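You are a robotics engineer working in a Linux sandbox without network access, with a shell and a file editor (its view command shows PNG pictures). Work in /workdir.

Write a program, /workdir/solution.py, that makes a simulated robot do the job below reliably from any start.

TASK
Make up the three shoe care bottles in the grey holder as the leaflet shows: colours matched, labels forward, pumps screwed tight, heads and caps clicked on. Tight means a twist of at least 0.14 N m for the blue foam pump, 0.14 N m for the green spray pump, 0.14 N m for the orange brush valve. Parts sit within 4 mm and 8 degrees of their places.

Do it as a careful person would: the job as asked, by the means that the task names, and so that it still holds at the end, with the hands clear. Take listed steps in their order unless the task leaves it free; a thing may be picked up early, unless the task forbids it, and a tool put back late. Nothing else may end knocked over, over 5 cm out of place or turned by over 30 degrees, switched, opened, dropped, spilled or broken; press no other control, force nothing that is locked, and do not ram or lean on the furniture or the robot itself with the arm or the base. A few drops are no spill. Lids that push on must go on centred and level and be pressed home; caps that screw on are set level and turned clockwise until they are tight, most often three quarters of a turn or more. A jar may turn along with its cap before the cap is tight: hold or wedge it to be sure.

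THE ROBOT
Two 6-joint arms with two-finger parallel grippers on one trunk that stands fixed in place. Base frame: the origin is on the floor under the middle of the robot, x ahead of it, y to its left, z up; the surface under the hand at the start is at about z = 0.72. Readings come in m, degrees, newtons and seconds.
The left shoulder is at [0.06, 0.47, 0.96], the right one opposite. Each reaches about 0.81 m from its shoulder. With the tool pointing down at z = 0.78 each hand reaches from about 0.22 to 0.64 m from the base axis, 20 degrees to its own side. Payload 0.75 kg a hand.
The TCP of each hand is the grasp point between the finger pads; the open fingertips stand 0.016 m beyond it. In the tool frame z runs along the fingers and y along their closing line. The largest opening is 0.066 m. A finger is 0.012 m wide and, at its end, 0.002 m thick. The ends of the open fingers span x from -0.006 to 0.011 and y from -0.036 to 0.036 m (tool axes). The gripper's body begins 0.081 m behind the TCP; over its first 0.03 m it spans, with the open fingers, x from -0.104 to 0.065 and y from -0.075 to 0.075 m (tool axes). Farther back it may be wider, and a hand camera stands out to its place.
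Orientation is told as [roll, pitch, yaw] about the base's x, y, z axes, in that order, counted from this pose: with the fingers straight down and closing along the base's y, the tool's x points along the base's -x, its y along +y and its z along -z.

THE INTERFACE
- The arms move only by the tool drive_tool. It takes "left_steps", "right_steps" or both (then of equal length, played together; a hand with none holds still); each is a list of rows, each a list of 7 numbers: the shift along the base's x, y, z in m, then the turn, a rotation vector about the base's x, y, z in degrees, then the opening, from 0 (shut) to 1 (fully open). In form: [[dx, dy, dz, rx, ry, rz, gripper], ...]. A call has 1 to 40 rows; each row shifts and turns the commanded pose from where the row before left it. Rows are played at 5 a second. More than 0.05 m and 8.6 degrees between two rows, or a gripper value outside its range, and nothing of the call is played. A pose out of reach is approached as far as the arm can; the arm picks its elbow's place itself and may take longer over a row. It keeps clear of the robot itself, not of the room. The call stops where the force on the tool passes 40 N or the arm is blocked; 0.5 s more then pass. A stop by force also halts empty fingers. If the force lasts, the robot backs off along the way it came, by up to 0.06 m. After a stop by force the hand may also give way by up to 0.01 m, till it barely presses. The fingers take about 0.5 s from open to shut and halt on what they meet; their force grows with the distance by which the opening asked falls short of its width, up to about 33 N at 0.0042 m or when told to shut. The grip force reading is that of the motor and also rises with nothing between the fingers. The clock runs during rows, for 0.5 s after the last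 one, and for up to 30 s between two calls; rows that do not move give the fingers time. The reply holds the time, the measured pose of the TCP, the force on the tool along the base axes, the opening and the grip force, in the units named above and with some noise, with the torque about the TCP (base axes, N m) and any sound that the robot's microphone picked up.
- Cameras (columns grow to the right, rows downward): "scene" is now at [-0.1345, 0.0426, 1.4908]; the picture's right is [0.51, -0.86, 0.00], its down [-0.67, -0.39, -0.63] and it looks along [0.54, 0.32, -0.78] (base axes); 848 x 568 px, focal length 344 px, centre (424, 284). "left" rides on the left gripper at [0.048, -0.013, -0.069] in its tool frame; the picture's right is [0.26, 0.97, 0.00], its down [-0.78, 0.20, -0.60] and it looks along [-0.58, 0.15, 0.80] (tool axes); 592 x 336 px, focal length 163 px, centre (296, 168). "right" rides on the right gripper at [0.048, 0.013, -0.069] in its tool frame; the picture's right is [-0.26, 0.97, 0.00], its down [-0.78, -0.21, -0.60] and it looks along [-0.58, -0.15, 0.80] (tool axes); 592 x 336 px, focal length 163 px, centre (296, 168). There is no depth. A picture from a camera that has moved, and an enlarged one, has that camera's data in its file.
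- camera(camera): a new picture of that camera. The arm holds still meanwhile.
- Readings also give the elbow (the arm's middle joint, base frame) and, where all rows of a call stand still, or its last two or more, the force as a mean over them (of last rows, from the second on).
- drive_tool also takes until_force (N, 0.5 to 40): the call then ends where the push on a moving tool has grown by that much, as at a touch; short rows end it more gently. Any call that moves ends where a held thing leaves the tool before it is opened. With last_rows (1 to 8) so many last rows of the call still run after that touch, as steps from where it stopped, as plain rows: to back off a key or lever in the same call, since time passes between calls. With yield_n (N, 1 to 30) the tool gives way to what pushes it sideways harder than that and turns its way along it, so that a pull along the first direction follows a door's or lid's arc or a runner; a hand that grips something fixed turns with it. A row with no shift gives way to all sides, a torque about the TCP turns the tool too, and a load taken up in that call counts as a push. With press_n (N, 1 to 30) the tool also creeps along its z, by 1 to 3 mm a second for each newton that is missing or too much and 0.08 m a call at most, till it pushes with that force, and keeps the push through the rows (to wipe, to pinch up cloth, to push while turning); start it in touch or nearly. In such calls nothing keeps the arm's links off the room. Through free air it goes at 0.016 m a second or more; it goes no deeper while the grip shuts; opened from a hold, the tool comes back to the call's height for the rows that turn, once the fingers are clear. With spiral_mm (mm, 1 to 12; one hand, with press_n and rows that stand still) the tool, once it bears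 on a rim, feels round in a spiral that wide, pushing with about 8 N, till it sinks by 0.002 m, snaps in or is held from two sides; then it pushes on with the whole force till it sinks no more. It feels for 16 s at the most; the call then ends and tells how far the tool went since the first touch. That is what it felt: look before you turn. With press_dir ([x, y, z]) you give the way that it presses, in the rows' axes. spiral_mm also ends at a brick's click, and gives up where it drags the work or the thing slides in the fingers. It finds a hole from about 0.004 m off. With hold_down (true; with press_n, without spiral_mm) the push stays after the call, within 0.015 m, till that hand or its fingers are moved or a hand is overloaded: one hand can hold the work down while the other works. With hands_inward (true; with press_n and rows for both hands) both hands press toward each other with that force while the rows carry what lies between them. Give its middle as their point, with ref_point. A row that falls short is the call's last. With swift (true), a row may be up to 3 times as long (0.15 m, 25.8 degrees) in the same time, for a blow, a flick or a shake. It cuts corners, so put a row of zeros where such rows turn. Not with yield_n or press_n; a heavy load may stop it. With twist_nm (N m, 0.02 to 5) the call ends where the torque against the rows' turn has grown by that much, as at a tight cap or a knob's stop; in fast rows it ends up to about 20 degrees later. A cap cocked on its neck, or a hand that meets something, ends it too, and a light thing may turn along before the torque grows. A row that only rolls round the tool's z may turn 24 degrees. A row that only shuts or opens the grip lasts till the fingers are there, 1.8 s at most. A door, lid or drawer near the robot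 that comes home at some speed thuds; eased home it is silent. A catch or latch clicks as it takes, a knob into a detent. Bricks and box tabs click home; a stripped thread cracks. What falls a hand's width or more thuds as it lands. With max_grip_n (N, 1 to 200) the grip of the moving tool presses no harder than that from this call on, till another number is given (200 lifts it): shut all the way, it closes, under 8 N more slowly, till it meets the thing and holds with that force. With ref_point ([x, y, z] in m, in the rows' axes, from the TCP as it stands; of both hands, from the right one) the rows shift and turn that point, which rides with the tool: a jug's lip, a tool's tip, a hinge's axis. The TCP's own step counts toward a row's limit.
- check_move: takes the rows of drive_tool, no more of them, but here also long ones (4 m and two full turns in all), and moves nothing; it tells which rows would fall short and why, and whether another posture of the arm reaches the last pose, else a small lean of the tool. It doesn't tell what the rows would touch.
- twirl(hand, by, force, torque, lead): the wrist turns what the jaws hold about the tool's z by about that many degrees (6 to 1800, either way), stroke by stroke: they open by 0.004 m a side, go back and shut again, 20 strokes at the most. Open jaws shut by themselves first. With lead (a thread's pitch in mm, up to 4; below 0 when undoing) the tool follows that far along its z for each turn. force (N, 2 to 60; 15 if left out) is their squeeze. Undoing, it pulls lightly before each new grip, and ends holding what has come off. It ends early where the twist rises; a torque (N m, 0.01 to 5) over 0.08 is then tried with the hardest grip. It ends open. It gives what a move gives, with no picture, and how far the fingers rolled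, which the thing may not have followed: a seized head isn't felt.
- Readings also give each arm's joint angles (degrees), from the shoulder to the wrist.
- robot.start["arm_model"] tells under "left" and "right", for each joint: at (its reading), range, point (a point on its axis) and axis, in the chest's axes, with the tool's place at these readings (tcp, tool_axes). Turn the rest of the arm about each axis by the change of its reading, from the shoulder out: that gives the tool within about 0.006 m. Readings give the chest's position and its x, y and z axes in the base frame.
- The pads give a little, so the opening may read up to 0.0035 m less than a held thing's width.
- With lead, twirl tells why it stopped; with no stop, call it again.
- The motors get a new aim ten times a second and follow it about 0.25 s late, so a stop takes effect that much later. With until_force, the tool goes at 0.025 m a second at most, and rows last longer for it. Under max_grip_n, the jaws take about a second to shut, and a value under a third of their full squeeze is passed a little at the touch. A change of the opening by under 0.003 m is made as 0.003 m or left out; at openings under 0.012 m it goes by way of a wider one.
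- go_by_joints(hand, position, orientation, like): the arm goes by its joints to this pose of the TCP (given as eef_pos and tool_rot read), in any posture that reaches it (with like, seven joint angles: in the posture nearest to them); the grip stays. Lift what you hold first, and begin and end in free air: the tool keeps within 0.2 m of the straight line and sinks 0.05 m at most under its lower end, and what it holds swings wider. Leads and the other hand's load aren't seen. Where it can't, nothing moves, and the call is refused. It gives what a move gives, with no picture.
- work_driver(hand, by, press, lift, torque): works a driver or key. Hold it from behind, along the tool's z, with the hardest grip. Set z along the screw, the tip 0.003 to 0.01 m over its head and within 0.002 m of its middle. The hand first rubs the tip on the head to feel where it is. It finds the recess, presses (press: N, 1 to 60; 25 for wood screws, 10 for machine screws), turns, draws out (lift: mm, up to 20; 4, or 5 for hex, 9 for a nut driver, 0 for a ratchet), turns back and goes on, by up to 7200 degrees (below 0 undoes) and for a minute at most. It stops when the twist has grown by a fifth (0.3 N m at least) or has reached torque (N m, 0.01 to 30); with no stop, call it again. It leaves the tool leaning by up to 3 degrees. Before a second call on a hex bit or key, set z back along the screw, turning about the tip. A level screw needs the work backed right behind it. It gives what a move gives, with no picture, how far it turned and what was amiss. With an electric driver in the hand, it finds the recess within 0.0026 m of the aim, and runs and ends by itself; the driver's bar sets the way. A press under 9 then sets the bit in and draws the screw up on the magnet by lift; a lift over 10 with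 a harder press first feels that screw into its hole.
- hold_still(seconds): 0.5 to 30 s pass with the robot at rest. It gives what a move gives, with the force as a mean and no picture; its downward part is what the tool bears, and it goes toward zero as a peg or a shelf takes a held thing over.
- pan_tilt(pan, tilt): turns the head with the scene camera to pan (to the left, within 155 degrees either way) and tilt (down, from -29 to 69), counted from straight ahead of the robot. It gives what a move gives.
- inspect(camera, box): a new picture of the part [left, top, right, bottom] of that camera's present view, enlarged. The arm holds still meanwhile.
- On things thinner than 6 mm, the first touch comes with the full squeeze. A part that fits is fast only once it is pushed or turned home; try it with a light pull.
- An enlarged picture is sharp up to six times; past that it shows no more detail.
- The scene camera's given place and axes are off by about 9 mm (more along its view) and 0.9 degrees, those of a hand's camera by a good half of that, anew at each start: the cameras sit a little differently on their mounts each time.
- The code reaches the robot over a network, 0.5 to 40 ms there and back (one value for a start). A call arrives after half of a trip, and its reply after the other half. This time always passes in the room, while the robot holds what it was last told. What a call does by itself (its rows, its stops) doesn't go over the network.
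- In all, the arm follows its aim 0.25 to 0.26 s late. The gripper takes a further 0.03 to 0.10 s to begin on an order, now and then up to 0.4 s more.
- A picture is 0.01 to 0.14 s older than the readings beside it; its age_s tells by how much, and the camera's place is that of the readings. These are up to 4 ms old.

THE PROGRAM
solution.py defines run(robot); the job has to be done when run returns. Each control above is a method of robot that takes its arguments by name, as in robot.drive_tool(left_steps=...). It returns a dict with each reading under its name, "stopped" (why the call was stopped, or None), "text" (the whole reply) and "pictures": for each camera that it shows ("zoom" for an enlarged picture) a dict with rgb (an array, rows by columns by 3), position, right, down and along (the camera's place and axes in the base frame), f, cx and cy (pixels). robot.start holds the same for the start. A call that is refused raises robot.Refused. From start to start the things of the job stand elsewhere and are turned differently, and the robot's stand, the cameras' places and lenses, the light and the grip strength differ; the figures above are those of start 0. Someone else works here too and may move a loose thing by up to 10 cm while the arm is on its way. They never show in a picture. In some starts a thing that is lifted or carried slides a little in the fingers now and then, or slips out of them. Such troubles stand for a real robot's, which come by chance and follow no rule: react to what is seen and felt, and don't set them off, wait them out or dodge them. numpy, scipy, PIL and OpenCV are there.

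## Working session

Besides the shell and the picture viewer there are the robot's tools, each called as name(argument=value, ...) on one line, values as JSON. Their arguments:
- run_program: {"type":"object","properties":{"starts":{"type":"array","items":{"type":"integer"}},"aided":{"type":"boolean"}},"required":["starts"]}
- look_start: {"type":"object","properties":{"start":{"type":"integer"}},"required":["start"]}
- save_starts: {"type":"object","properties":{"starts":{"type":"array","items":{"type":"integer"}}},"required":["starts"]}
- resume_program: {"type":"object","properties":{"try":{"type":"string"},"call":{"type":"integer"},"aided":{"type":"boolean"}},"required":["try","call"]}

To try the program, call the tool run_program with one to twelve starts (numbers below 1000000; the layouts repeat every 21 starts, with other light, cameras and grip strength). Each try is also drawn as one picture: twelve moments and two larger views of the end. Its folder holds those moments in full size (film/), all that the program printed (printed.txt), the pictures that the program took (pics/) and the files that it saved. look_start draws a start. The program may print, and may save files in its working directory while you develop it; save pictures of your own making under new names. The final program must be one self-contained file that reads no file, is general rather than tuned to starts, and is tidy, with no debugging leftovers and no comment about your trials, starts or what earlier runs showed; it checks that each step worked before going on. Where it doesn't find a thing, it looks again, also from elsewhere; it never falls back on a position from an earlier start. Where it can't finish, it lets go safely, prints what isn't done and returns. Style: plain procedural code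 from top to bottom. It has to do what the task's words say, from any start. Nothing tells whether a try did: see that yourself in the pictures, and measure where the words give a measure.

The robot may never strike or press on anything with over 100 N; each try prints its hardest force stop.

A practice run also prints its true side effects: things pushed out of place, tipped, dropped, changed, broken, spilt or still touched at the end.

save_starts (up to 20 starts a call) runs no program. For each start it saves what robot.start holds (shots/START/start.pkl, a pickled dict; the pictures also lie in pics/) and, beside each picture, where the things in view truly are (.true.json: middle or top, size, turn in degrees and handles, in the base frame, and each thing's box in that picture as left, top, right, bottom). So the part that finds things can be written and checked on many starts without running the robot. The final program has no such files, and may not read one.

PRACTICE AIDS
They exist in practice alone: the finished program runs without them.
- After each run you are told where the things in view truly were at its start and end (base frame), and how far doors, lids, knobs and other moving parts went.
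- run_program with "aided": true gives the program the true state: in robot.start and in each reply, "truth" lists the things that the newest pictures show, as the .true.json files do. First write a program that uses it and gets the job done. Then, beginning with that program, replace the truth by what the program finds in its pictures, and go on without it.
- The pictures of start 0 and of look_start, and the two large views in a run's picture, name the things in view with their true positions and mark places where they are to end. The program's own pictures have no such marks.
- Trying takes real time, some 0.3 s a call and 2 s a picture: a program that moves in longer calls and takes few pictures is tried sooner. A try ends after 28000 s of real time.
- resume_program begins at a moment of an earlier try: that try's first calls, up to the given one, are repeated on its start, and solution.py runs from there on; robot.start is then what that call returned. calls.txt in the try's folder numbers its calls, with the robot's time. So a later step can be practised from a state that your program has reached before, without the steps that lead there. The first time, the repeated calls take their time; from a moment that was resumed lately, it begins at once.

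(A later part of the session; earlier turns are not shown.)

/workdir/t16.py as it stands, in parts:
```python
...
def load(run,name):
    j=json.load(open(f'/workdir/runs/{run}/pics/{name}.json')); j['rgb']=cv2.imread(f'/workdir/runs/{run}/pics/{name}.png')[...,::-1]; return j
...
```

```bash
cd /workdir; sed -n '/^def press_home/,/^def /p' solution.py | head -80; grep -n "^def " solution.py | tail -n 60
```

```text
def press_home(cell, arm):
    """Pushes a head or a cap down, harder and harder till it is heard to snap on, and then once more."""
    part = arm.load

    def push(force):
        level = seat_of(cell, part, np.clip(off_seat(cell, part).above, 0, SEATED_BELOW[part.kind]))
        push_down(cell, arm, joints_to_reach(arm, tool_for(arm, level)), force)

    for force in range(4, 19, 2):
        push(force)
        if cell.snapped:
            push(min(force + 3, 10))
            return True
    return False


def plan_stroke(cell, pump):
1621:def raised(arm, q, angle):
1628:def tucked(arm, q):
1633:def efforts(nodes):
1638:def through(arm, nodes, fine):
1650:def keep_upright(arm, path):
1658:def path_rooms(arm, path, opening, bodies):
1669:def ways_out(arm, q, opening, bodies):
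1683:def route_merit(arm, nodes, opening, bodies):
1697:def exposure(cell, arm, nodes):
1706:def safer_way(cell, arm, nodes, opening, bodies):
1723:def plan_path(cell, arm, goal, opening, persist=True):
1752:def rest_joints(arm):
1758:def travel(cell, arm, goal, opening=None, alone=True):
1777:def retire(cell, arm):
1781:def bench_views(cell):
1787:def viewpoint(cell, points, normals):
1813:def look_from_above(cell, points, normals):
1824:def calibrate_arm(cell, arm):
1845:def search_for(cell, parts, views):
1865:def read_labels(cell, views):
1888:def read_ends(cell, part, views):
1904:def survey(cell):
1929:def make_cell(robot):
1951:def watch_places(cell, worker, part, points, tools):
1974:def post_watcher(cell, worker, part, points, tool):
1984:def look_at(cell, part, worker, points=None):
2005:def look_closer(cell, part):
2014:def check_bench(cell):
2024:def tool_for(arm, pose, like=None):
2031:def way_room(cell, arm, part, tools, opening):
2038:def best_opening(cell, arm, part, tools, width):
2046:def check_approach(cell, plan, tools_at, opening, room):
2058:def grasp(cell, plan):
2093:def take(cell, plan):
2112:def checked_tool(cell, arm, pose, like=None):
2120:def hover(cell, arm, pose, height, like, points):
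2128:def let_go(cell, arm):
2138:def push_down(cell, arm, q, force):
2147:def put_down(cell, plan):
2161:def put_down_here(cell, arm):
2180:def mouth_of(cell, part):
2186:def off_seat(cell, part, end=0.0):
2194:def judge(cell, part):
2206:def line_up(cell, arm, above, within, end):
2223:def lower_into_seat(cell, arm):
2240:def press_home(cell, arm):
2256:def plan_stroke(cell, pump):
2278:def wring(cell, arm, pump, path):
2289:def screw_tight(cell, pump):
2325:def leave_on_seat(cell, arm):
2338:def fit_part(cell, plan):
2355:def press_again(cell, part):
2367:def set_aside(cell, arm):
2380:def retire_both(cell):
2396:def front_label_shows(cell, bottle, views):
2402:def take_stock(cell):
2428:def make_move(cell):
2447:def work(cell):
2466:def wind_up(cell):
2474:def run(robot):
```

```bash
cd /workdir; sed -n 2184,2482p solution.py
```

```text
def off_seat(cell, part, end=0.0):
    """How far a place on a part's axis is beside and above its place on the seat, and how far the part leans."""
    local = inverse(seat_of(cell, part)) @ part.pose
    miss = carry(local, end * UP) - end * UP
    return Record(beside=np.hypot(*miss[:2]), above=miss[2],
                  lean=angle_between(local[:3, 2], UP), turn=heading(local[:3, 0]))


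def judge(cell, part):
    """Notes from where a part is whether it rests on its seat, and whether it is fitted there."""
    off = off_seat(cell, part)
    forward = part.kind != "bottle" or (part.oriented and abs(off.turn) < 6 * DEG)
    leeway = 2.5 if part.fastened and part.kind != "bottle" else 1
    centred = max(off.beside / (3 * MM), off.lean / (6 * DEG)) < leeway
    part.seated = forward and centred and abs(off.above) < SEATED_BELOW[part.kind]
    part.fastened = part.seated and (part.fastened or part.kind == "bottle")
    part.fitted = part.fastened and off.above < (2.5 if part.kind == "pump" else 3.5) * MM
    part.proud = max(off.above, 0) * (part.kind == "head")


def line_up(cell, arm, above, within, end):
    """Brings the load to a height above its seat, with a place on its axis plumb over it. Returns whether it could."""
    part = arm.load
    for attempt in range(6):
        goal = tool_for(arm, seat_of(cell, part, above))
        if way_room(cell, arm, part, np.array([goal, tool_for(arm, seat_of(cell, part))]), arm.width) < -1 * MM:
            return False
        miss = twist_between(arm.tool, goal)
        if np.linalg.norm(miss[:3]) > 4 * MM or np.linalg.norm(miss[3:]) > 2 * DEG:
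            move_straight(cell, arm, goal, 0.007)
        settle(cell, arm, goal, carry(arm.in_hand, end * UP), 0.7 * within, 0.3)
        seen, off = look_at(cell, part, arm, mouth_of(cell, part)), off_seat(cell, part, end)
        if seen and off.beside < within * (1 + 0.15 * attempt) and off.lean < (1.8 + 0.2 * attempt) * DEG:
            return True
    return False


def lower_into_seat(cell, arm):
    """Takes the load through its stages. Returns whether it went all the way.

    A part that has gone down onto its bottle counts as there even unseen, since lifting it would lift the bottle.
    """
    part = arm.load
    for above, within, end, down_to, past in STAGES[part.kind]:
        if within and not line_up(cell, arm, above * MM, within * MM, end * MM):
            return False
        move_straight(cell, arm, tool_for(arm, seat_of(cell, part, down_to * MM)), 0.004, free=False)
        seen, off = look_at(cell, part, arm, mouth_of(cell, part)), off_seat(cell, part)
        on_bottle = part.kind != "bottle" and down_to < 20
        if not (seen or on_bottle) or off.above > past * MM or off.lean > 7 * DEG:
            return False
    return True


def press_home(cell, arm):
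    """Pushes a head or a cap down, harder and harder till it is heard to snap on, and then once more."""
    part = arm.load

    def push(force):
        level = seat_of(cell, part, np.clip(off_seat(cell, part).above, 0, SEATED_BELOW[part.kind]))
        push_down(cell, arm, joints_to_reach(arm, tool_for(arm, level)), force)

    for force in range(4, 19, 2):
        push(force)
        if cell.snapped:
            push(min(force + 3, 10))
            return True
    return False


def plan_stroke(cell, pump):
    """The arm, and its holds on the collar 4 degrees apart, for the best clockwise stroke."""
    bodies, best = obstacles(cell, pump, parent_of(cell, pump)), Record(merit=0)
    headings = -np.arange(0, 720, 4) * DEG
    leans = np.array([0, 10, -10, 15, -15, 20, -20, 25, -25, 30, -30, 35, 40, 50]) * DEG
    for arm, lean in itertools.product(cell.arms, leans):
        holds = tool_pose(11 * MM * UP, headings, lean) @ frame(-PAD)
        tools = frame(pump.pose[:3, 3]) @ holds
        q = joints_to_reach(arm, np.stack([tools, tools @ frame((0, 0, -BACK_OFF))]))
        good = (posture_room(arm, q).min(0) > 4 * DEG) & np.r_[True, np.abs(np.diff(q[0], axis=0)).max(1) < 9 * DEG]
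        if good.sum() * 4 > best.merit:
            good[good] = hand_clearance(arm, tools[good], COLLAR + 10 * MM, bodies) > 4 * MM
        arc = max(np.split(np.arange(len(good)), np.flatnonzero(~good)), key=len)[1:]
        arc = arc[max(len(arc) - 46, 0) // 2:][:46]
        merit = 4 * len(arc) * np.cos(lean) ** 4
        if merit > best.merit:
            best = Record(merit=merit, arm=arm, holds=holds[arc])
    if best.merit < 15:
        raise Trouble(f"there is no room to turn the {pump.name}")
    return best


def wring(cell, arm, pump, path):
    """Turns on step by step, and tells whether the collar resists with well over the twist that is asked."""
    twists = []
    for q in path:
        play(cell, arm, np.tile(led_aims(arm, q[None])[0], (3, 1)))
        twists.append((arm.torque + np.cross(arm.tool[:3, 3] - core(pump), arm.force))[2])
        if np.sum(np.array(twists) > 0.24) > 1:
            break
    return np.sum(np.array(twists) > 0.19) > 1


def screw_tight(cell, pump):
    """Turns a pump that rests on its bottle, stroke by stroke, till it is down and tight."""
    stroke = plan_stroke(cell, pump)
    arm, resisted, turned = stroke.arm, False, 0.0
    start = frame(pump.pose[:3, 3]) @ stroke.holds[0] @ frame((0, 0, -BACK_OFF))
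    travel(cell, arm, joints_to_reach(arm, start), COLLAR + 10 * MM)
    look_at(cell, pump, arm)
    rest = np.clip(off_seat(cell, pump).above, 0, 2 * PITCH)
    move_straight(cell, arm, frame(seat_of(cell, pump, rest)[:3, 3]) @ stroke.holds[0], free=False)
    for _ in range(30):
        pump.pose = seat_of(cell, pump, max(rest - PITCH * turned / 360, 0))
        tools = frame(pump.pose[:3, 3]) @ stroke.holds
        settle(cell, arm, tools[0], PAD, 1.1 * MM, 0.5)
        set_opening(cell, arm, 0, max_grip_n=28)
        gripping = abs(arm.width - COLLAR) < 4 * MM
        path = joints_to_reach(arm, shifted(tools, np.outer(np.linspace(0, -1.2 * MM, len(tools)), UP)))
        doubt = gripping and (resisted or turned > 800)
        tight = doubt and wring(cell, arm, pump, path[1:7])
        if gripping and not tight:
            aims = led_aims(arm, path[min(7 if doubt else 1, len(path) - 1):])[0]
            resisted = play(cell, arm, np.vstack([aims, aims[-1], aims[-1]]), twist_nm=0.2) is not None
        reached = np.abs(path - arm.q).sum(1).argmin()
        turned += 4 * reached
        set_opening(cell, arm, COLLAR + 10 * MM)
        if tight or not gripping or turned > 1500:
            break
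        follow(cell, arm, joints_to_reach(arm, np.vstack([tools[reached::-2], tools[:1]])))
    move_straight(cell, arm, arm.tool @ frame((0, 0, -BACK_OFF)), free=False)
    seen = look_at(cell, pump, arm, mouth_of(cell, pump))
    pump.fastened = tight
    if seen:
        judge(cell, pump)
    if not pump.fitted:
        raise Trouble(f"the {pump.name} did not screw down tight")


def leave_on_seat(cell, arm):
    """Lets go of a part that is on its seat, and looks whether it sits."""
    part = arm.load
    above = np.clip(off_seat(cell, part).above, 0, SEATED_BELOW[part.kind])
    let_go(cell, arm)
    part.pose = seat_of(cell, part, above)
    seen = look_at(cell, part, arm, mouth_of(cell, part))
    if seen:
        judge(cell, part)
    if not seen or not (part.seated if part.kind == "pump" else part.fitted):
        raise Trouble(f"the {part.name} does not sit right")


def fit_part(cell, plan):
    """Puts the load on its seat, and presses it on if it snaps."""
    arm, part = plan.arm, plan.part
    part.failed.append(plan.tool)
    hover(cell, arm, seat_of(cell, part), RISE[part.kind], plan.tool, mouth_of(cell, part))
    cell.snapped = False
    for attempt in itertools.count():
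        if lower_into_seat(cell, arm):
            break
        rise = max(RISE[part.kind] - off_seat(cell, part).above, 0.005)
        move_straight(cell, arm, shifted(arm.tool, rise * UP), free=False)
        if not look_at(cell, part, arm, mouth_of(cell, part)) or attempt == 5:
            raise Trouble(f"the {part.name} would not go home")
    part.fastened = part.kind in KINDS[2:] and press_home(cell, arm)
    leave_on_seat(cell, arm)


def press_again(cell, part):
    """Presses on a head or a cap that rests on its seat. One that takes the hardest push in silence is on already."""
    plan = plan_press(cell, part)
    grasp(cell, plan)
    cell.snapped = False
    press_home(cell, plan.arm)
    part.fastened = True
    leave_on_seat(cell, plan.arm)


# ---------------------------------------------------------------- the job

def set_aside(cell, arm):
    """Puts what a hand still holds down at a free spot, or else where it is."""
    for attempt in range(3):
        try:
            plan = plan_set_down(cell, arm.load, arm, arm.in_hand, arm.width + 1.5 * MM)
            return put_down(cell, plan if np.isfinite(plan.cost) and attempt < 2 else plan_any_spot(cell, arm))
        except Trouble as trouble:
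            if arm.load is None:
                raise
            print(f"Setback: {trouble}.")
    put_down_here(cell, arm)


def retire_both(cell):
    """Takes both arms out of the way, the higher hand first unless the other is in its way.

    Fingers that have shut again on a part that slipped let go of it first.
    """
    for arm in cell.arms:
        if arm.opening == 0 and arm.width > 1 * MM:
            set_opening(cell, arm, min(arm.width + 12 * MM, FULL_OPENING))
            move_straight(cell, arm, arm.tool @ frame((0, 0, -BACK_OFF)), free=False)
    first, second = sorted(cell.arms, key=lambda arm: -arm.tool[2, 3])
    if plan_path(cell, first, rest_joints(first), first.opening, persist=False) is None:
        first, second = second, first
    retire(cell, first)
    retire(cell, second)


def front_label_shows(cell, bottle, views):
    """False if the views show the front of a bottle in the holder to be bare."""
    seen, white = sum(label_evidence(bottle, view, obstacles(cell, bottle)) for view in views)[0]
    return seen < 8 or white > 0.3 * seen


def take_stock(cell):
    """Frees the hands and looks the bench over; finds anew whatever is not where it was."""
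    for arm in cell.arms:
        if arm.load is not None:
            set_aside(cell, arm)
    retire_both(cell)
    for part in cell.parts:
        part.pose = seat_of(cell, part, part.proud) if part.fitted else part.pose
    views = bench_views(cell)
    if not refine(cell, views):
        raise Trouble("the bench could not be made out")
    for part in cell.parts:
        if part.pose is None or (part.expected > 20 and part.share < 0.3) or (not part.fitted and sunken(cell, part)):
            print(f"Looking for the {part.name}.")
            part.pose, part.fitted, part.oriented = None, False, False
        elif part.kind == "bottle" and part.fitted and not front_label_shows(cell, part, views):
            part.fitted = part.oriented = False
    search_for(cell, cell.parts, views)
    read_labels(cell, views)
    for part in cell.parts:
        if part.kind in KINDS[2:] and not (part.oriented or part.fitted):
            read_ends(cell, part, views)
        if not part.fitted:
            judge(cell, part)


def make_move(cell):
    """Fastens the part that rests on its seat, or else moves the next part."""
    resting = next((part for part in cell.parts if part.seated and not part.fitted), None)
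    part, plan = (resting, None) if resting else next_move(cell)
    try:
        if resting:
            (screw_tight if part.kind == "pump" else press_again)(cell, part)
        elif plan:
            take(cell, plan)
            (fit_part if plan.final else put_down)(cell, plan)
        else:
            look_closer(cell, part)
            raise Trouble("there is no way to take the " + part.name)
    except Trouble:
        part.troubles += 1
        part.oriented &= part.kind == "bottle"
        raise


def work(cell):
    """Surveys the bench and makes move after move, taking stock in between, till all is done or nothing helps."""
    setbacks = 0
    for _ in range(70):
        try:
            if not cell.surveyed:
                survey(cell)
            take_stock(cell)
            if all(part.fitted for part in cell.parts):
                return
            make_move(cell)
            setbacks = 0
        except Exception as trouble:
            print(f"Setback: {trouble}.")
            setbacks += 1
            if setbacks > 7:
                return


def wind_up(cell):
    """Sets down what is still held, and takes the arms away."""
    for arm in cell.arms:
        if arm.load is not None:
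            put_down_here(cell, arm)
    retire_both(cell)


def run(robot):
    cell = make_cell(robot)
    work(cell)
    try:
        wind_up(cell)
    except Exception as trouble:
        print(f"The arms could not be taken away: {trouble}.")
    undone = [part.name for part in cell.parts if not part.fitted]
    print("Not done: " + ", ".join(undone) + "." if undone else "All three bottles are made up.")
```

```bash
cd /workdir; cat > t70.py <<'E'
import glob,json,re,numpy as np
from PIL import Image,ImageDraw
H={94:(.567,.03),95:(.518,.03),96:(.517,.03),97:(.468,-.02),98:(.568,.03),99:(.468,.08),100:(.468,.08),101:(.468,.28),102:(.468,.08),103:(.468,-.02),104:(.468,-.02),105:(.468,.28)}
tiles=[]
for s,(x,y) in H.items():
    fs=sorted(glob.glob(f'runs/034_start{s}/pics/*.json'),key=lambda f:int(f.split('/')[-1].split('_')[0]))
    sc=[f for f in fs if 'scene' in f][-1]
    d=json.load(open(sc)); 
    if s==94: print(d.keys(), sc)
    im=Image.open(sc[:-5]+'.png').convert('RGB')
    p=np.array([x,y,.79])-np.array(d['position'])
    z=p@np.array(d['along']); u=d['cx']+d['f']*(p@np.array(d['right']))/z; v=d['cy']+d['f']*(p@np.array(d['down']))/z
    t=im.crop((int(u-100),int(v-55),int(u+100),int(v+70))).resize((480,300),Image.LANCZOS)
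    ImageDraw.Draw(t).text((4,4),f'{s} {sc.split("/")[-1]} of {fs[-1].split("/")[-1]}',fill=(255,0,0)); tiles.append(t)
M=Image.new('RGB',(1440,1200))
for i,t in enumerate(tiles): M.paste(t,((i%3)*480,(i//3)*300))
M.save('v/end034.png')
E
python3 t70.py
```

```text
dict_keys(['position', 'right', 'down', 'along', 'f', 'cx', 'cy', 'age_s']) runs/034_start94/pics/006_scene.json
```

```bash
cd /workdir; cat > t70.py <<'E'
import glob,json,re,numpy as np
from PIL import Image,ImageDraw
H={94:(.567,.03),95:(.518,.03),96:(.517,.03),97:(.468,-.02),98:(.568,.03),99:(.468,.08),100:(.468,.08),101:(.468,.28),102:(.468,.08),103:(.468,-.02),104:(.468,-.02),105:(.468,.28)}
tiles=[]
for s,(x,y) in H.items():
    fs=sorted(glob.glob(f'runs/034_start{s}/pics/*.json'),key=lambda f:int(f.split('/')[-1].split('_')[0]))[-6:]
    pts=np.array([[x,y+dy,z] for dy in np.linspace(-.15,.15,61) for z in np.linspace(.7,.9,41)])
    ds=[json.load(open(f)) for f in fs]; d0=ds[0]
    # virtual camera aimed at the holder
    c=np.array(d0['position']); a=np.array([x,y,.79])-c; dist=np.linalg.norm(a); a/=dist
    r=np.cross(a,[0,0,1]); r/=np.linalg.norm(r); dn=np.cross(a,r); F=dist*1250
    U,V=np.meshgrid(np.arange(480)-240,np.arange(300)-150)
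    rays=a*F+U[...,None]*r+V[...,None]*dn
    out=np.zeros((300,480,3),np.uint8)
    import cv2
    for f,d in zip(fs,ds):
        im=np.array(Image.open(f[:-5]+'.png').convert('RGB'))
        z=rays@np.array(d['along']); u=d['cx']+d['f']*(rays@np.array(d['right']))/z; v=d['cy']+d['f']*(rays@np.array(d['down']))/z
        ok=(u>=0)&(v>=0)&(u<im.shape[1]-1)&(v<im.shape[0]-1)
        w=cv2.remap(im,u.astype('f4'),v.astype('f4'),cv2.INTER_LINEAR); out[ok]=w[ok]
    t=Image.fromarray(out); ImageDraw.Draw(t).text((4,4),f'{s}',fill=(255,0,0)); tiles.append(t)
M=Image.new('RGB',(1440,1200))
for i,t in enumerate(tiles): M.paste(t,((i%3)*480,(i//3)*300))
M.save('v/end034.png')
E
python3 t70.py
```

```text
(no output)
```

View /workdir/v/end034.png

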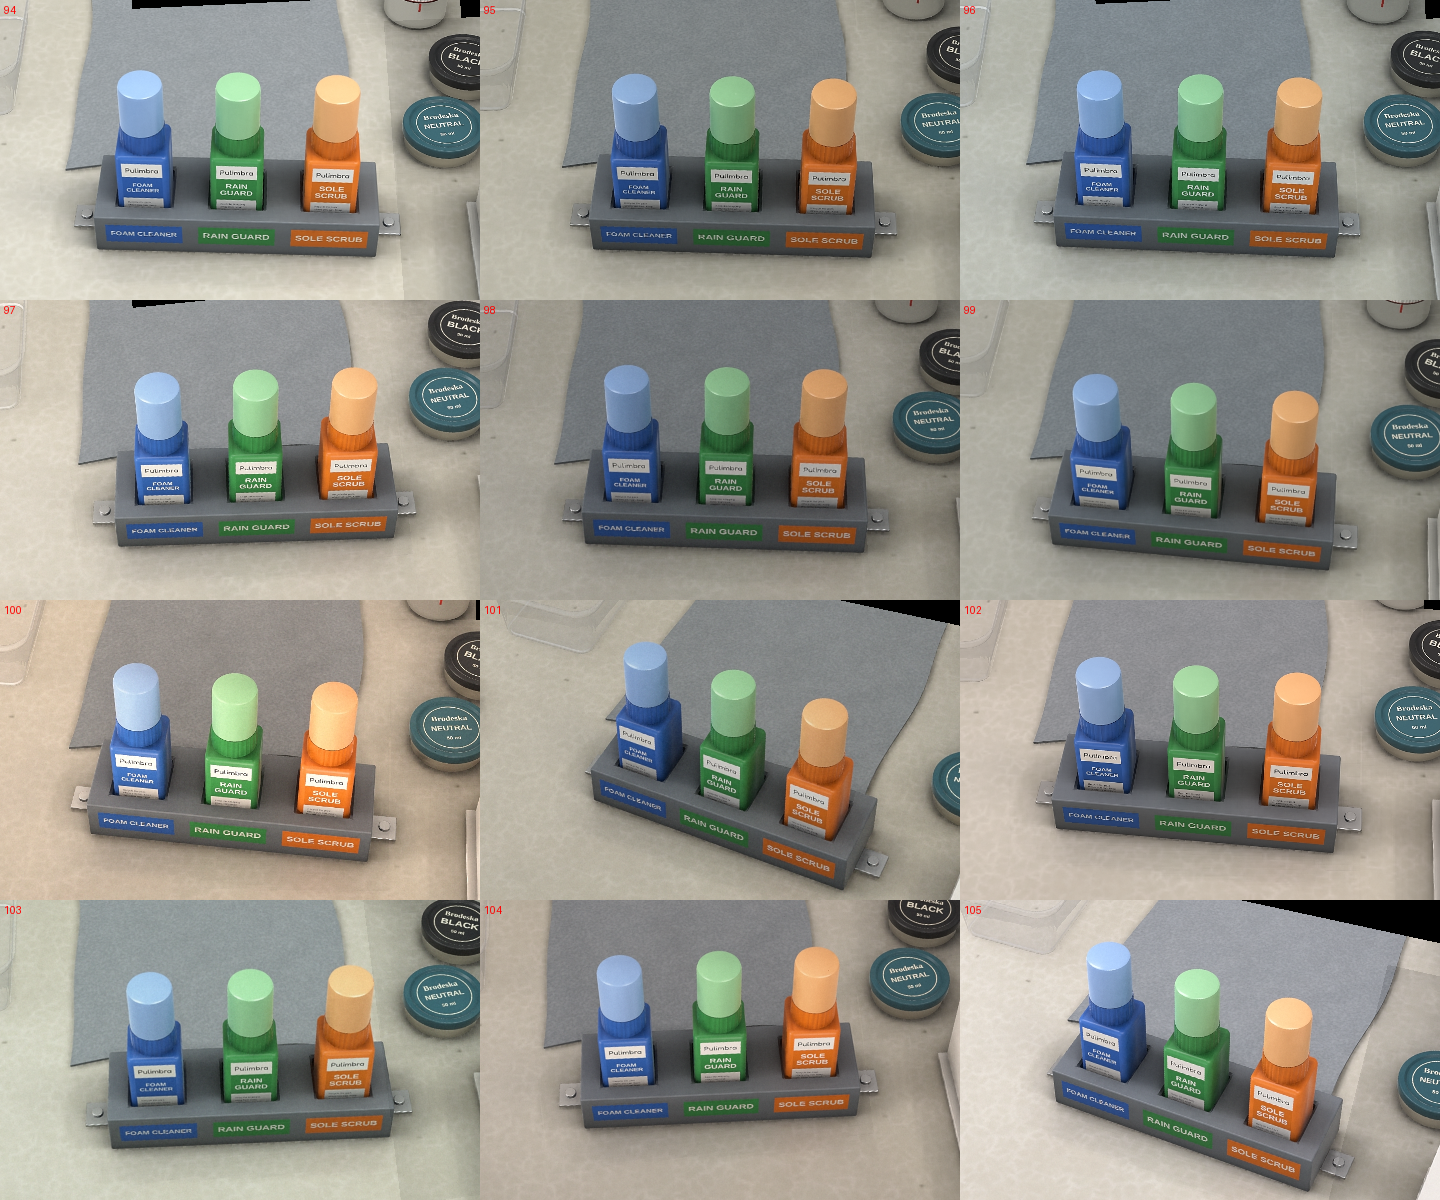

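```bash
cd /workdir; cat > t71.py <<'E'
import glob,json,sys,numpy as np,cv2
from PIL import Image,ImageDraw
H={94:(.567,.03),95:(.518,.03),96:(.517,.03),97:(.468,-.02),98:(.568,.03),99:(.468,.08),100:(.468,.08),101:(.468,.28),102:(.468,.08),103:(.468,-.02),104:(.468,-.02),105:(.468,.28)}
def num(f): return int(f.split('/')[-1].split('_')[0])
def groups(s):
    fs=sorted(glob.glob(f'runs/034_start{s}/pics/*.json'),key=num)
    ds=[json.load(open(f)) for f in fs]
    G=[];cur=[]
    for f,d in zip(fs,ds):
        if d['position'][2]>1.35 and 'zoom' in f and (not cur or num(f)-num(cur[-1][0])<=1): cur.append((f,d))
        else:
            if len(cur)>=5: G.append(cur)
            cur=[(f,d)] if d['position'][2]>1.35 and 'zoom' in f else []
    if len(cur)>=5: G.append(cur)
    return G
def tile(s,g,W=480,Hh=300,k=1250,at=None):
    x,y=H[s]; at=np.array([x,y,.8]) if at is None else at
    c=np.array(g[0][1]['position']); a=at-c; dist=np.linalg.norm(a); a/=dist
    r=np.cross(a,[0,0,1]); r/=np.linalg.norm(r); dn=np.cross(a,r); F=dist*k
    U,V=np.meshgrid(np.arange(W)-W//2,np.arange(Hh)-Hh//2)
    rays=a*F+U[...,None]*r+V[...,None]*dn
    out=np.zeros((Hh,W,3),np.uint8)
    for f,d in g:
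        im=np.array(Image.open(f[:-5]+'.png').convert('RGB'))
        z=rays@np.array(d['along']); u=d['cx']+d['f']*(rays@np.array(d['right']))/z; v=d['cy']+d['f']*(rays@np.array(d['down']))/z
        ok=(u>=0)&(v>=0)&(u<im.shape[1]-1)&(v<im.shape[0]-1)
        w=cv2.remap(im,u.astype('f4'),v.astype('f4'),cv2.INTER_LINEAR); out[ok]=w[ok]
    t=Image.fromarray(out); ImageDraw.Draw(t).text((4,4),f'{s} pic {num(g[0][0])}',fill=(255,0,0)); return t
if __name__=='__main__':
    s=int(sys.argv[1]); G=groups(s); print(len(G),[num(g[0][0]) for g in G])
    G=G[int(sys.argv[2]):][:12]
    M=Image.new('RGB',(1440,1200))
    for i,g in enumerate(G): M.paste(tile(s,g,k=float(sys.argv[3])),((i%3)*480,(i//3)*300))
    M.save('v/seq.png')
E
python3 t71.py 105 -12 1100
```

```text
21 [7, 29, 85, 135, 188, 248, 304, 357, 395, 449, 501, 553, 608, 647, 690, 735, 778, 811, 858, 914, 970]
```

View /workdir/v/seq.png

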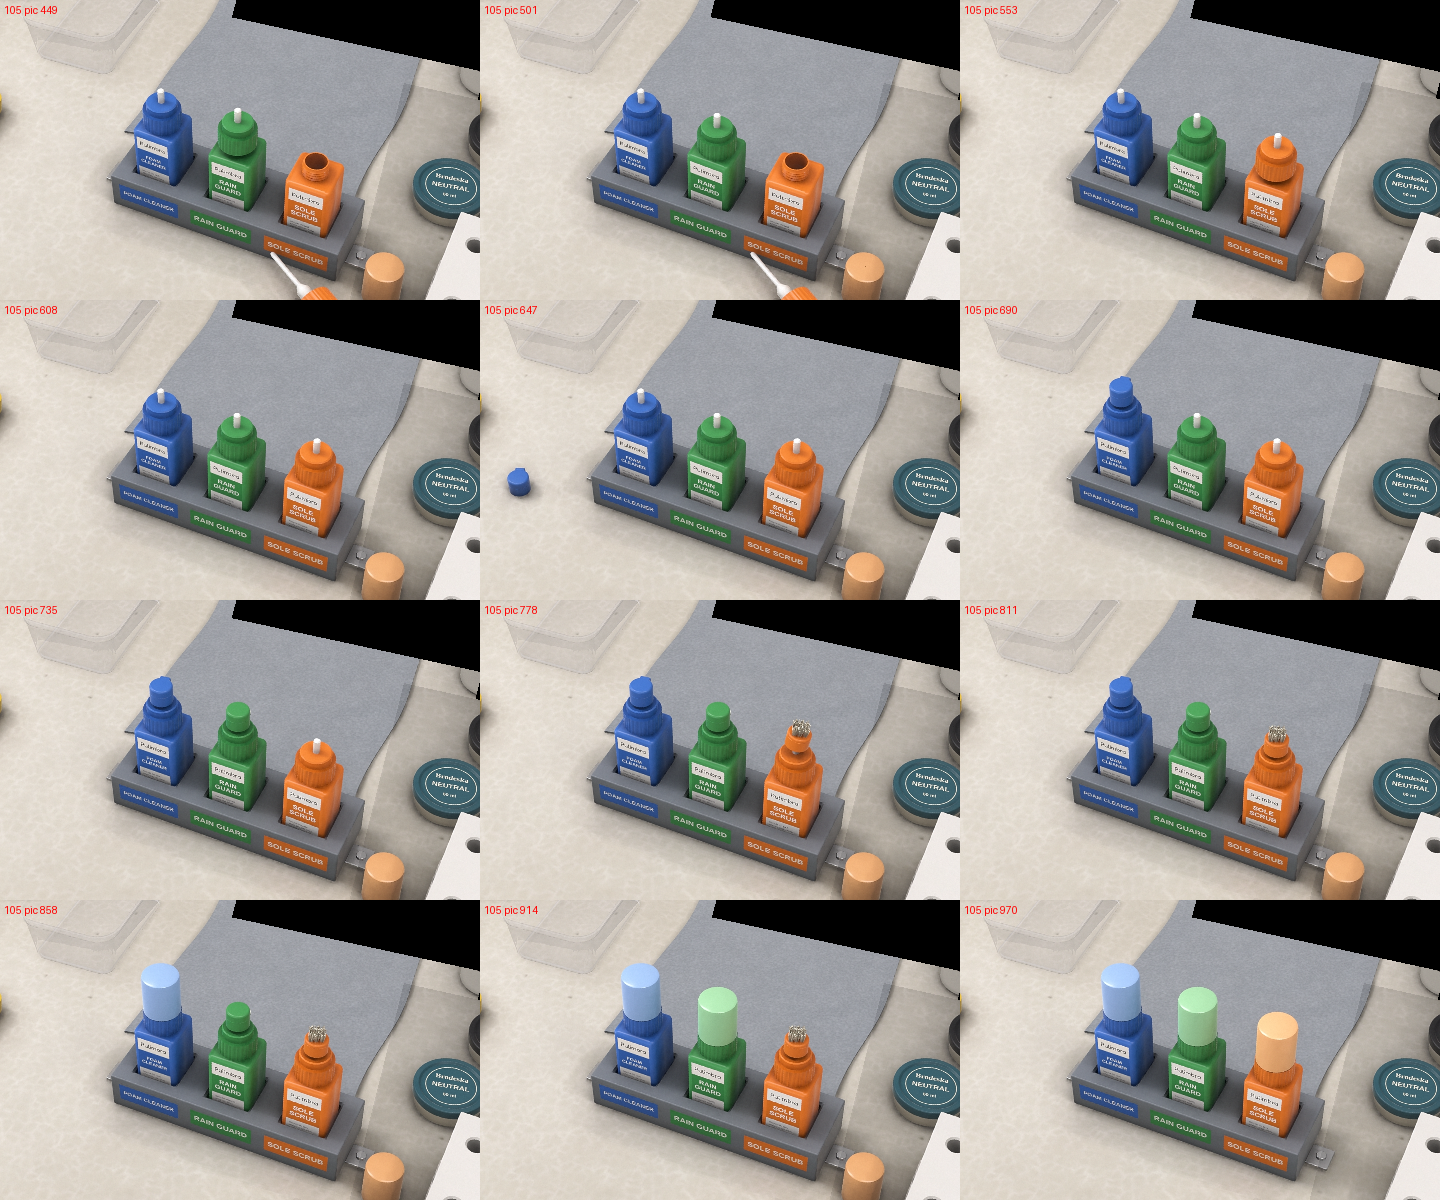

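```bash
cd /workdir; cmp solution.py runs/034_start105/solution.py && echo same; cat > t72.py <<'E'
from t71 import *
M=Image.new('RGB',(1440,1200))
for i,s in enumerate(H):
    G=groups(s); x,y=H[s]
    M.paste(tile(s,G[-2],k=1900,at=np.array([x,y,.825])),((i%3)*480,(i//3)*300))
    print(s,len(G))
M.save('v/heads_a.png')
M=Image.new('RGB',(1440,1200))
for i,s in enumerate(H):
    G=groups(s); x,y=H[s]
    # the last stock-take that shows no pale blue cap on the blue bottle
    def capped(g):
        t=np.array(tile(s,g,40,40,1900,np.array([x,y+.075,.862]))).astype(float)[14:30,12:28].mean((0,1)); return t
    ref=capped(G[-1]); k=len(G)-1
    while np.abs(capped(G[k])-ref).max()<18: k-=1
    M.paste(tile(s,G[k],k=1900,at=np.array([x,y,.825])),((i%3)*480,(i//3)*300))
M.save('v/heads_b.png')
E
python3 t72.py
```

```text
same
94 22
95 22
96 22
97 19
98 23
99 21
100 20
101 20
102 20
103 23
104 21
105 21
```

View /workdir/v/heads_b.png

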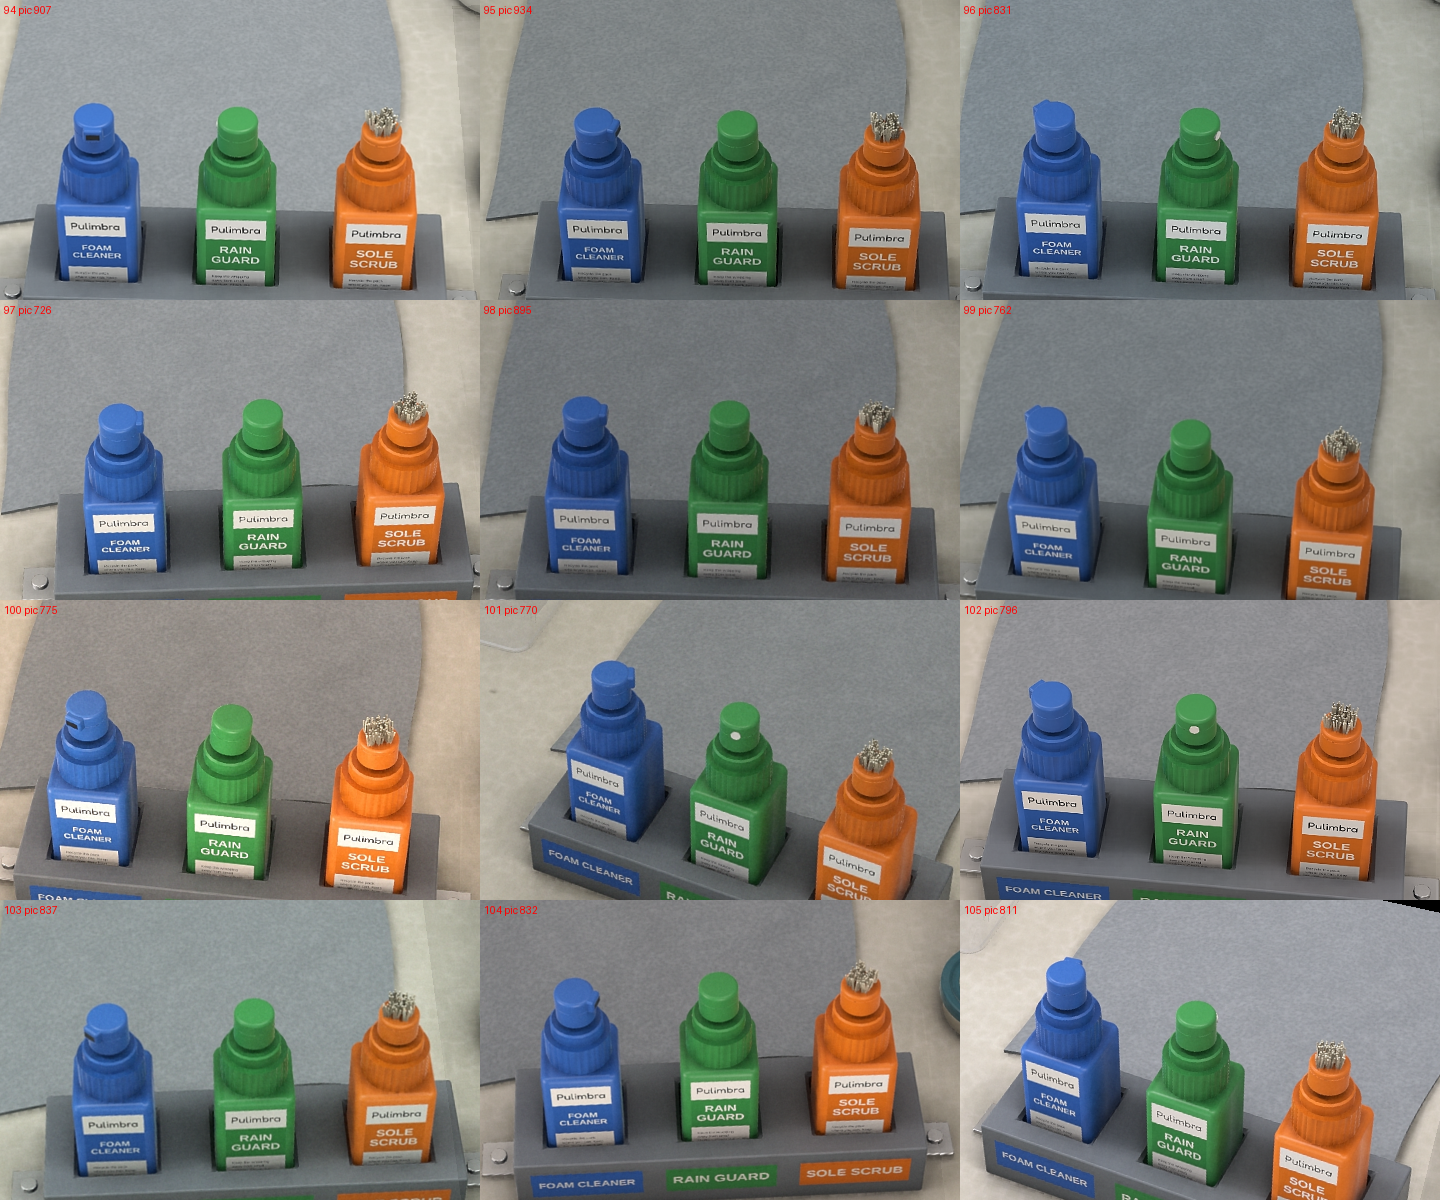

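```bash
cd /workdir; cat > t73.py <<'E'
from t71 import *
M=Image.new('RGB',(1440,1200))
s=103; G=groups(s); x,y=H[s]
for i,g in enumerate(G[1:13]): M.paste(tile(s,g,k=620,at=np.array([x-.05,y-.07,.75])),((i%3)*480,(i//3)*300))
M.save('v/seq103.png')
M=Image.new('RGB',(1440,1200))
s=104; G=groups(s); x,y=H[s]
for i,g in enumerate(G[6:18]): M.paste(tile(s,g,k=620,at=np.array([x-.05,y-.07,.75])),((i%3)*480,(i//3)*300))
M.save('v/seq104.png')
E
python3 t73.py; cat runs/034_start10{1,3,4}/printed.txt
```

```text
Looking for the blue pump.
All three bottles are made up.
Setback: the blue pump slipped out of the fingers.
Looking for the blue pump.
Looking for the orange pump.
Setback: the orange head is not where it was.
Looking for the orange head.
All three bottles are made up.
Setback: the orange pump cannot be set there as it is held.
Setback: the fingers missed the blue head.
All three bottles are made up.
```

View /workdir/v/seq103.png

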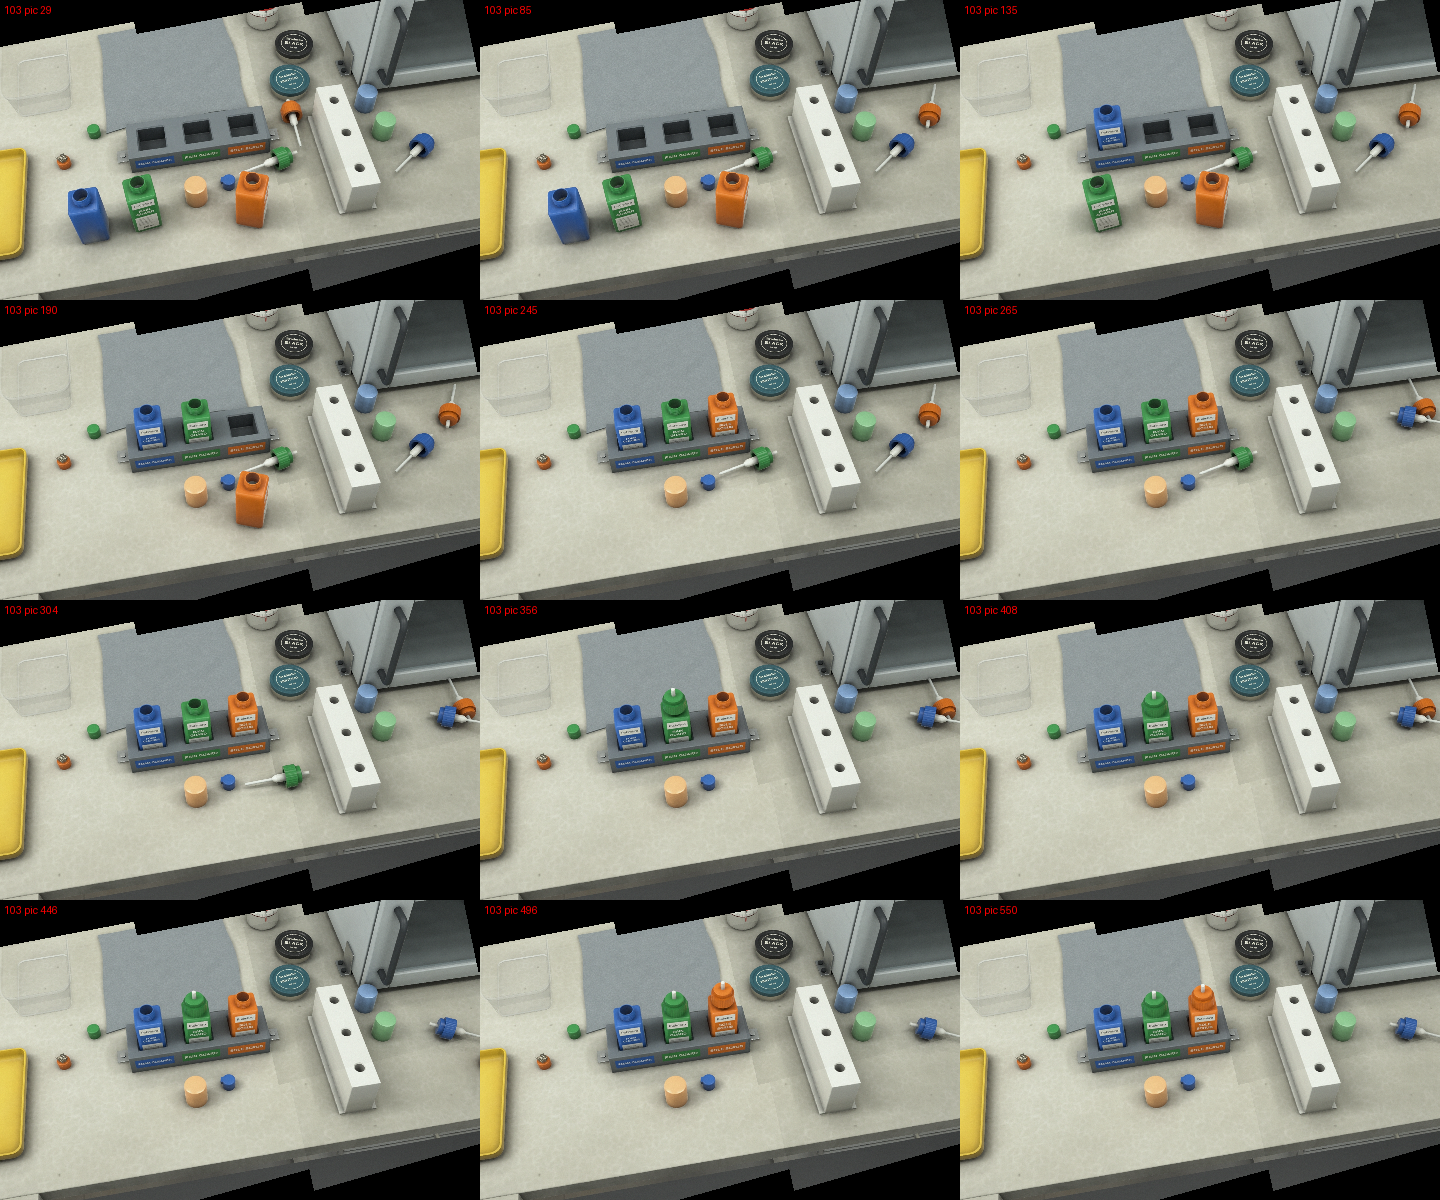

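View /workdir/v/seq104.png

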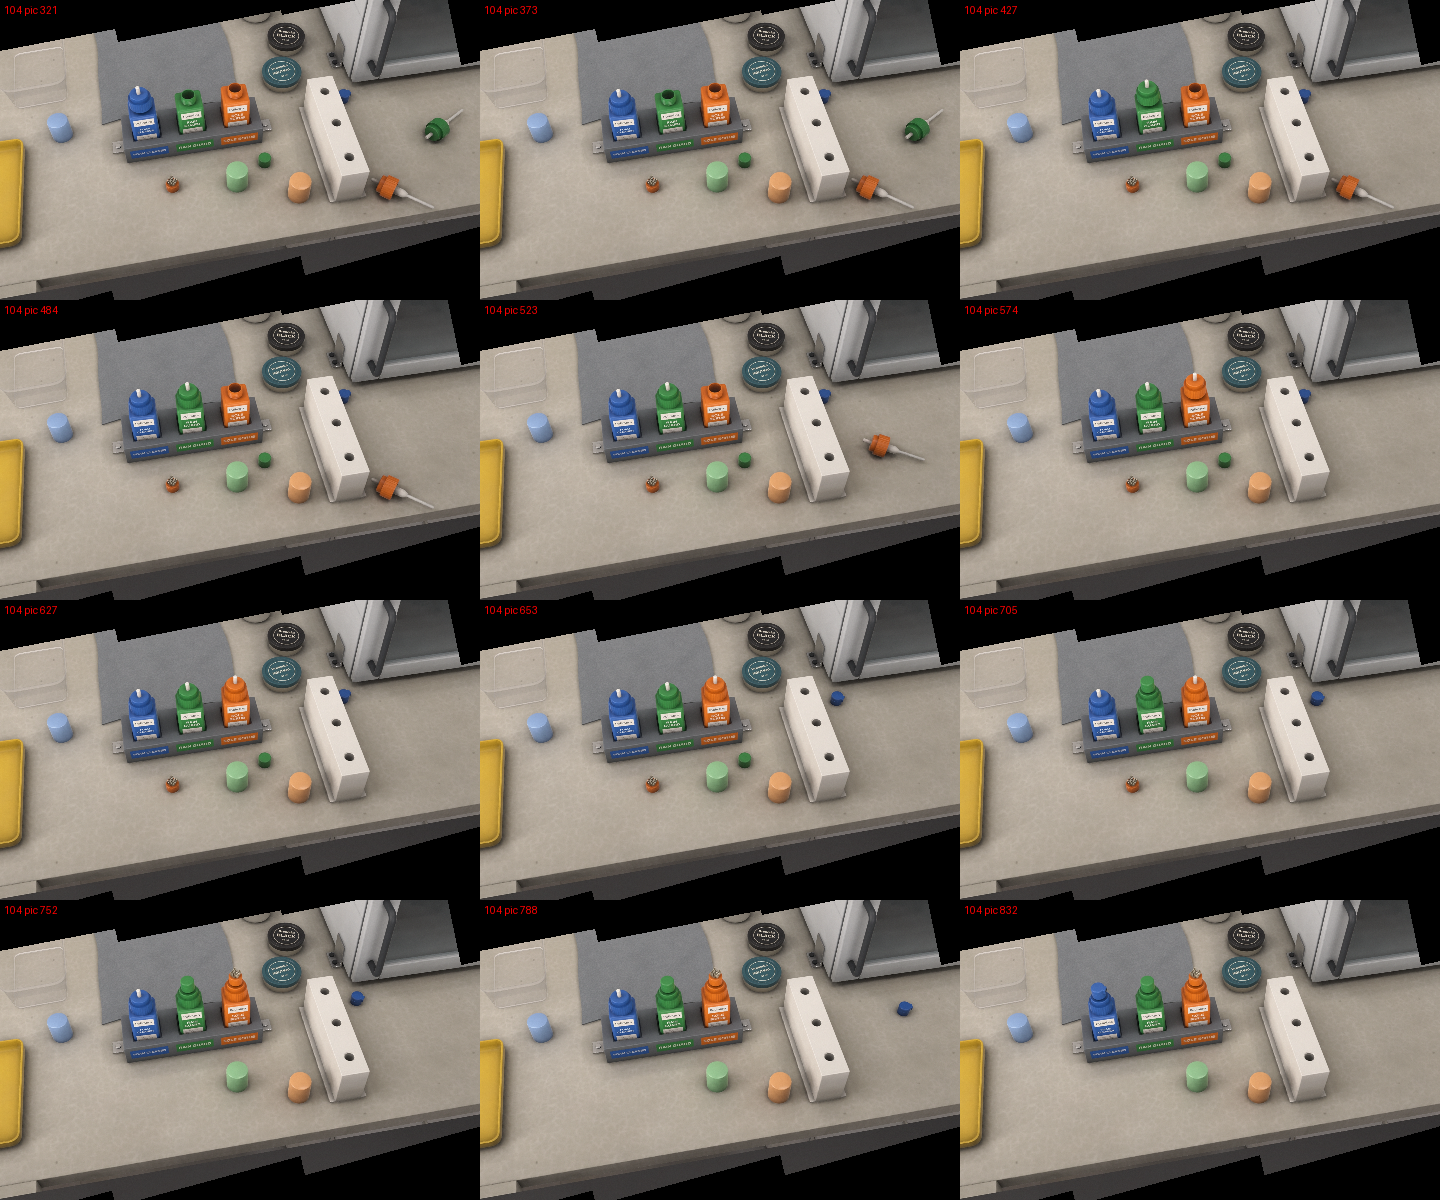

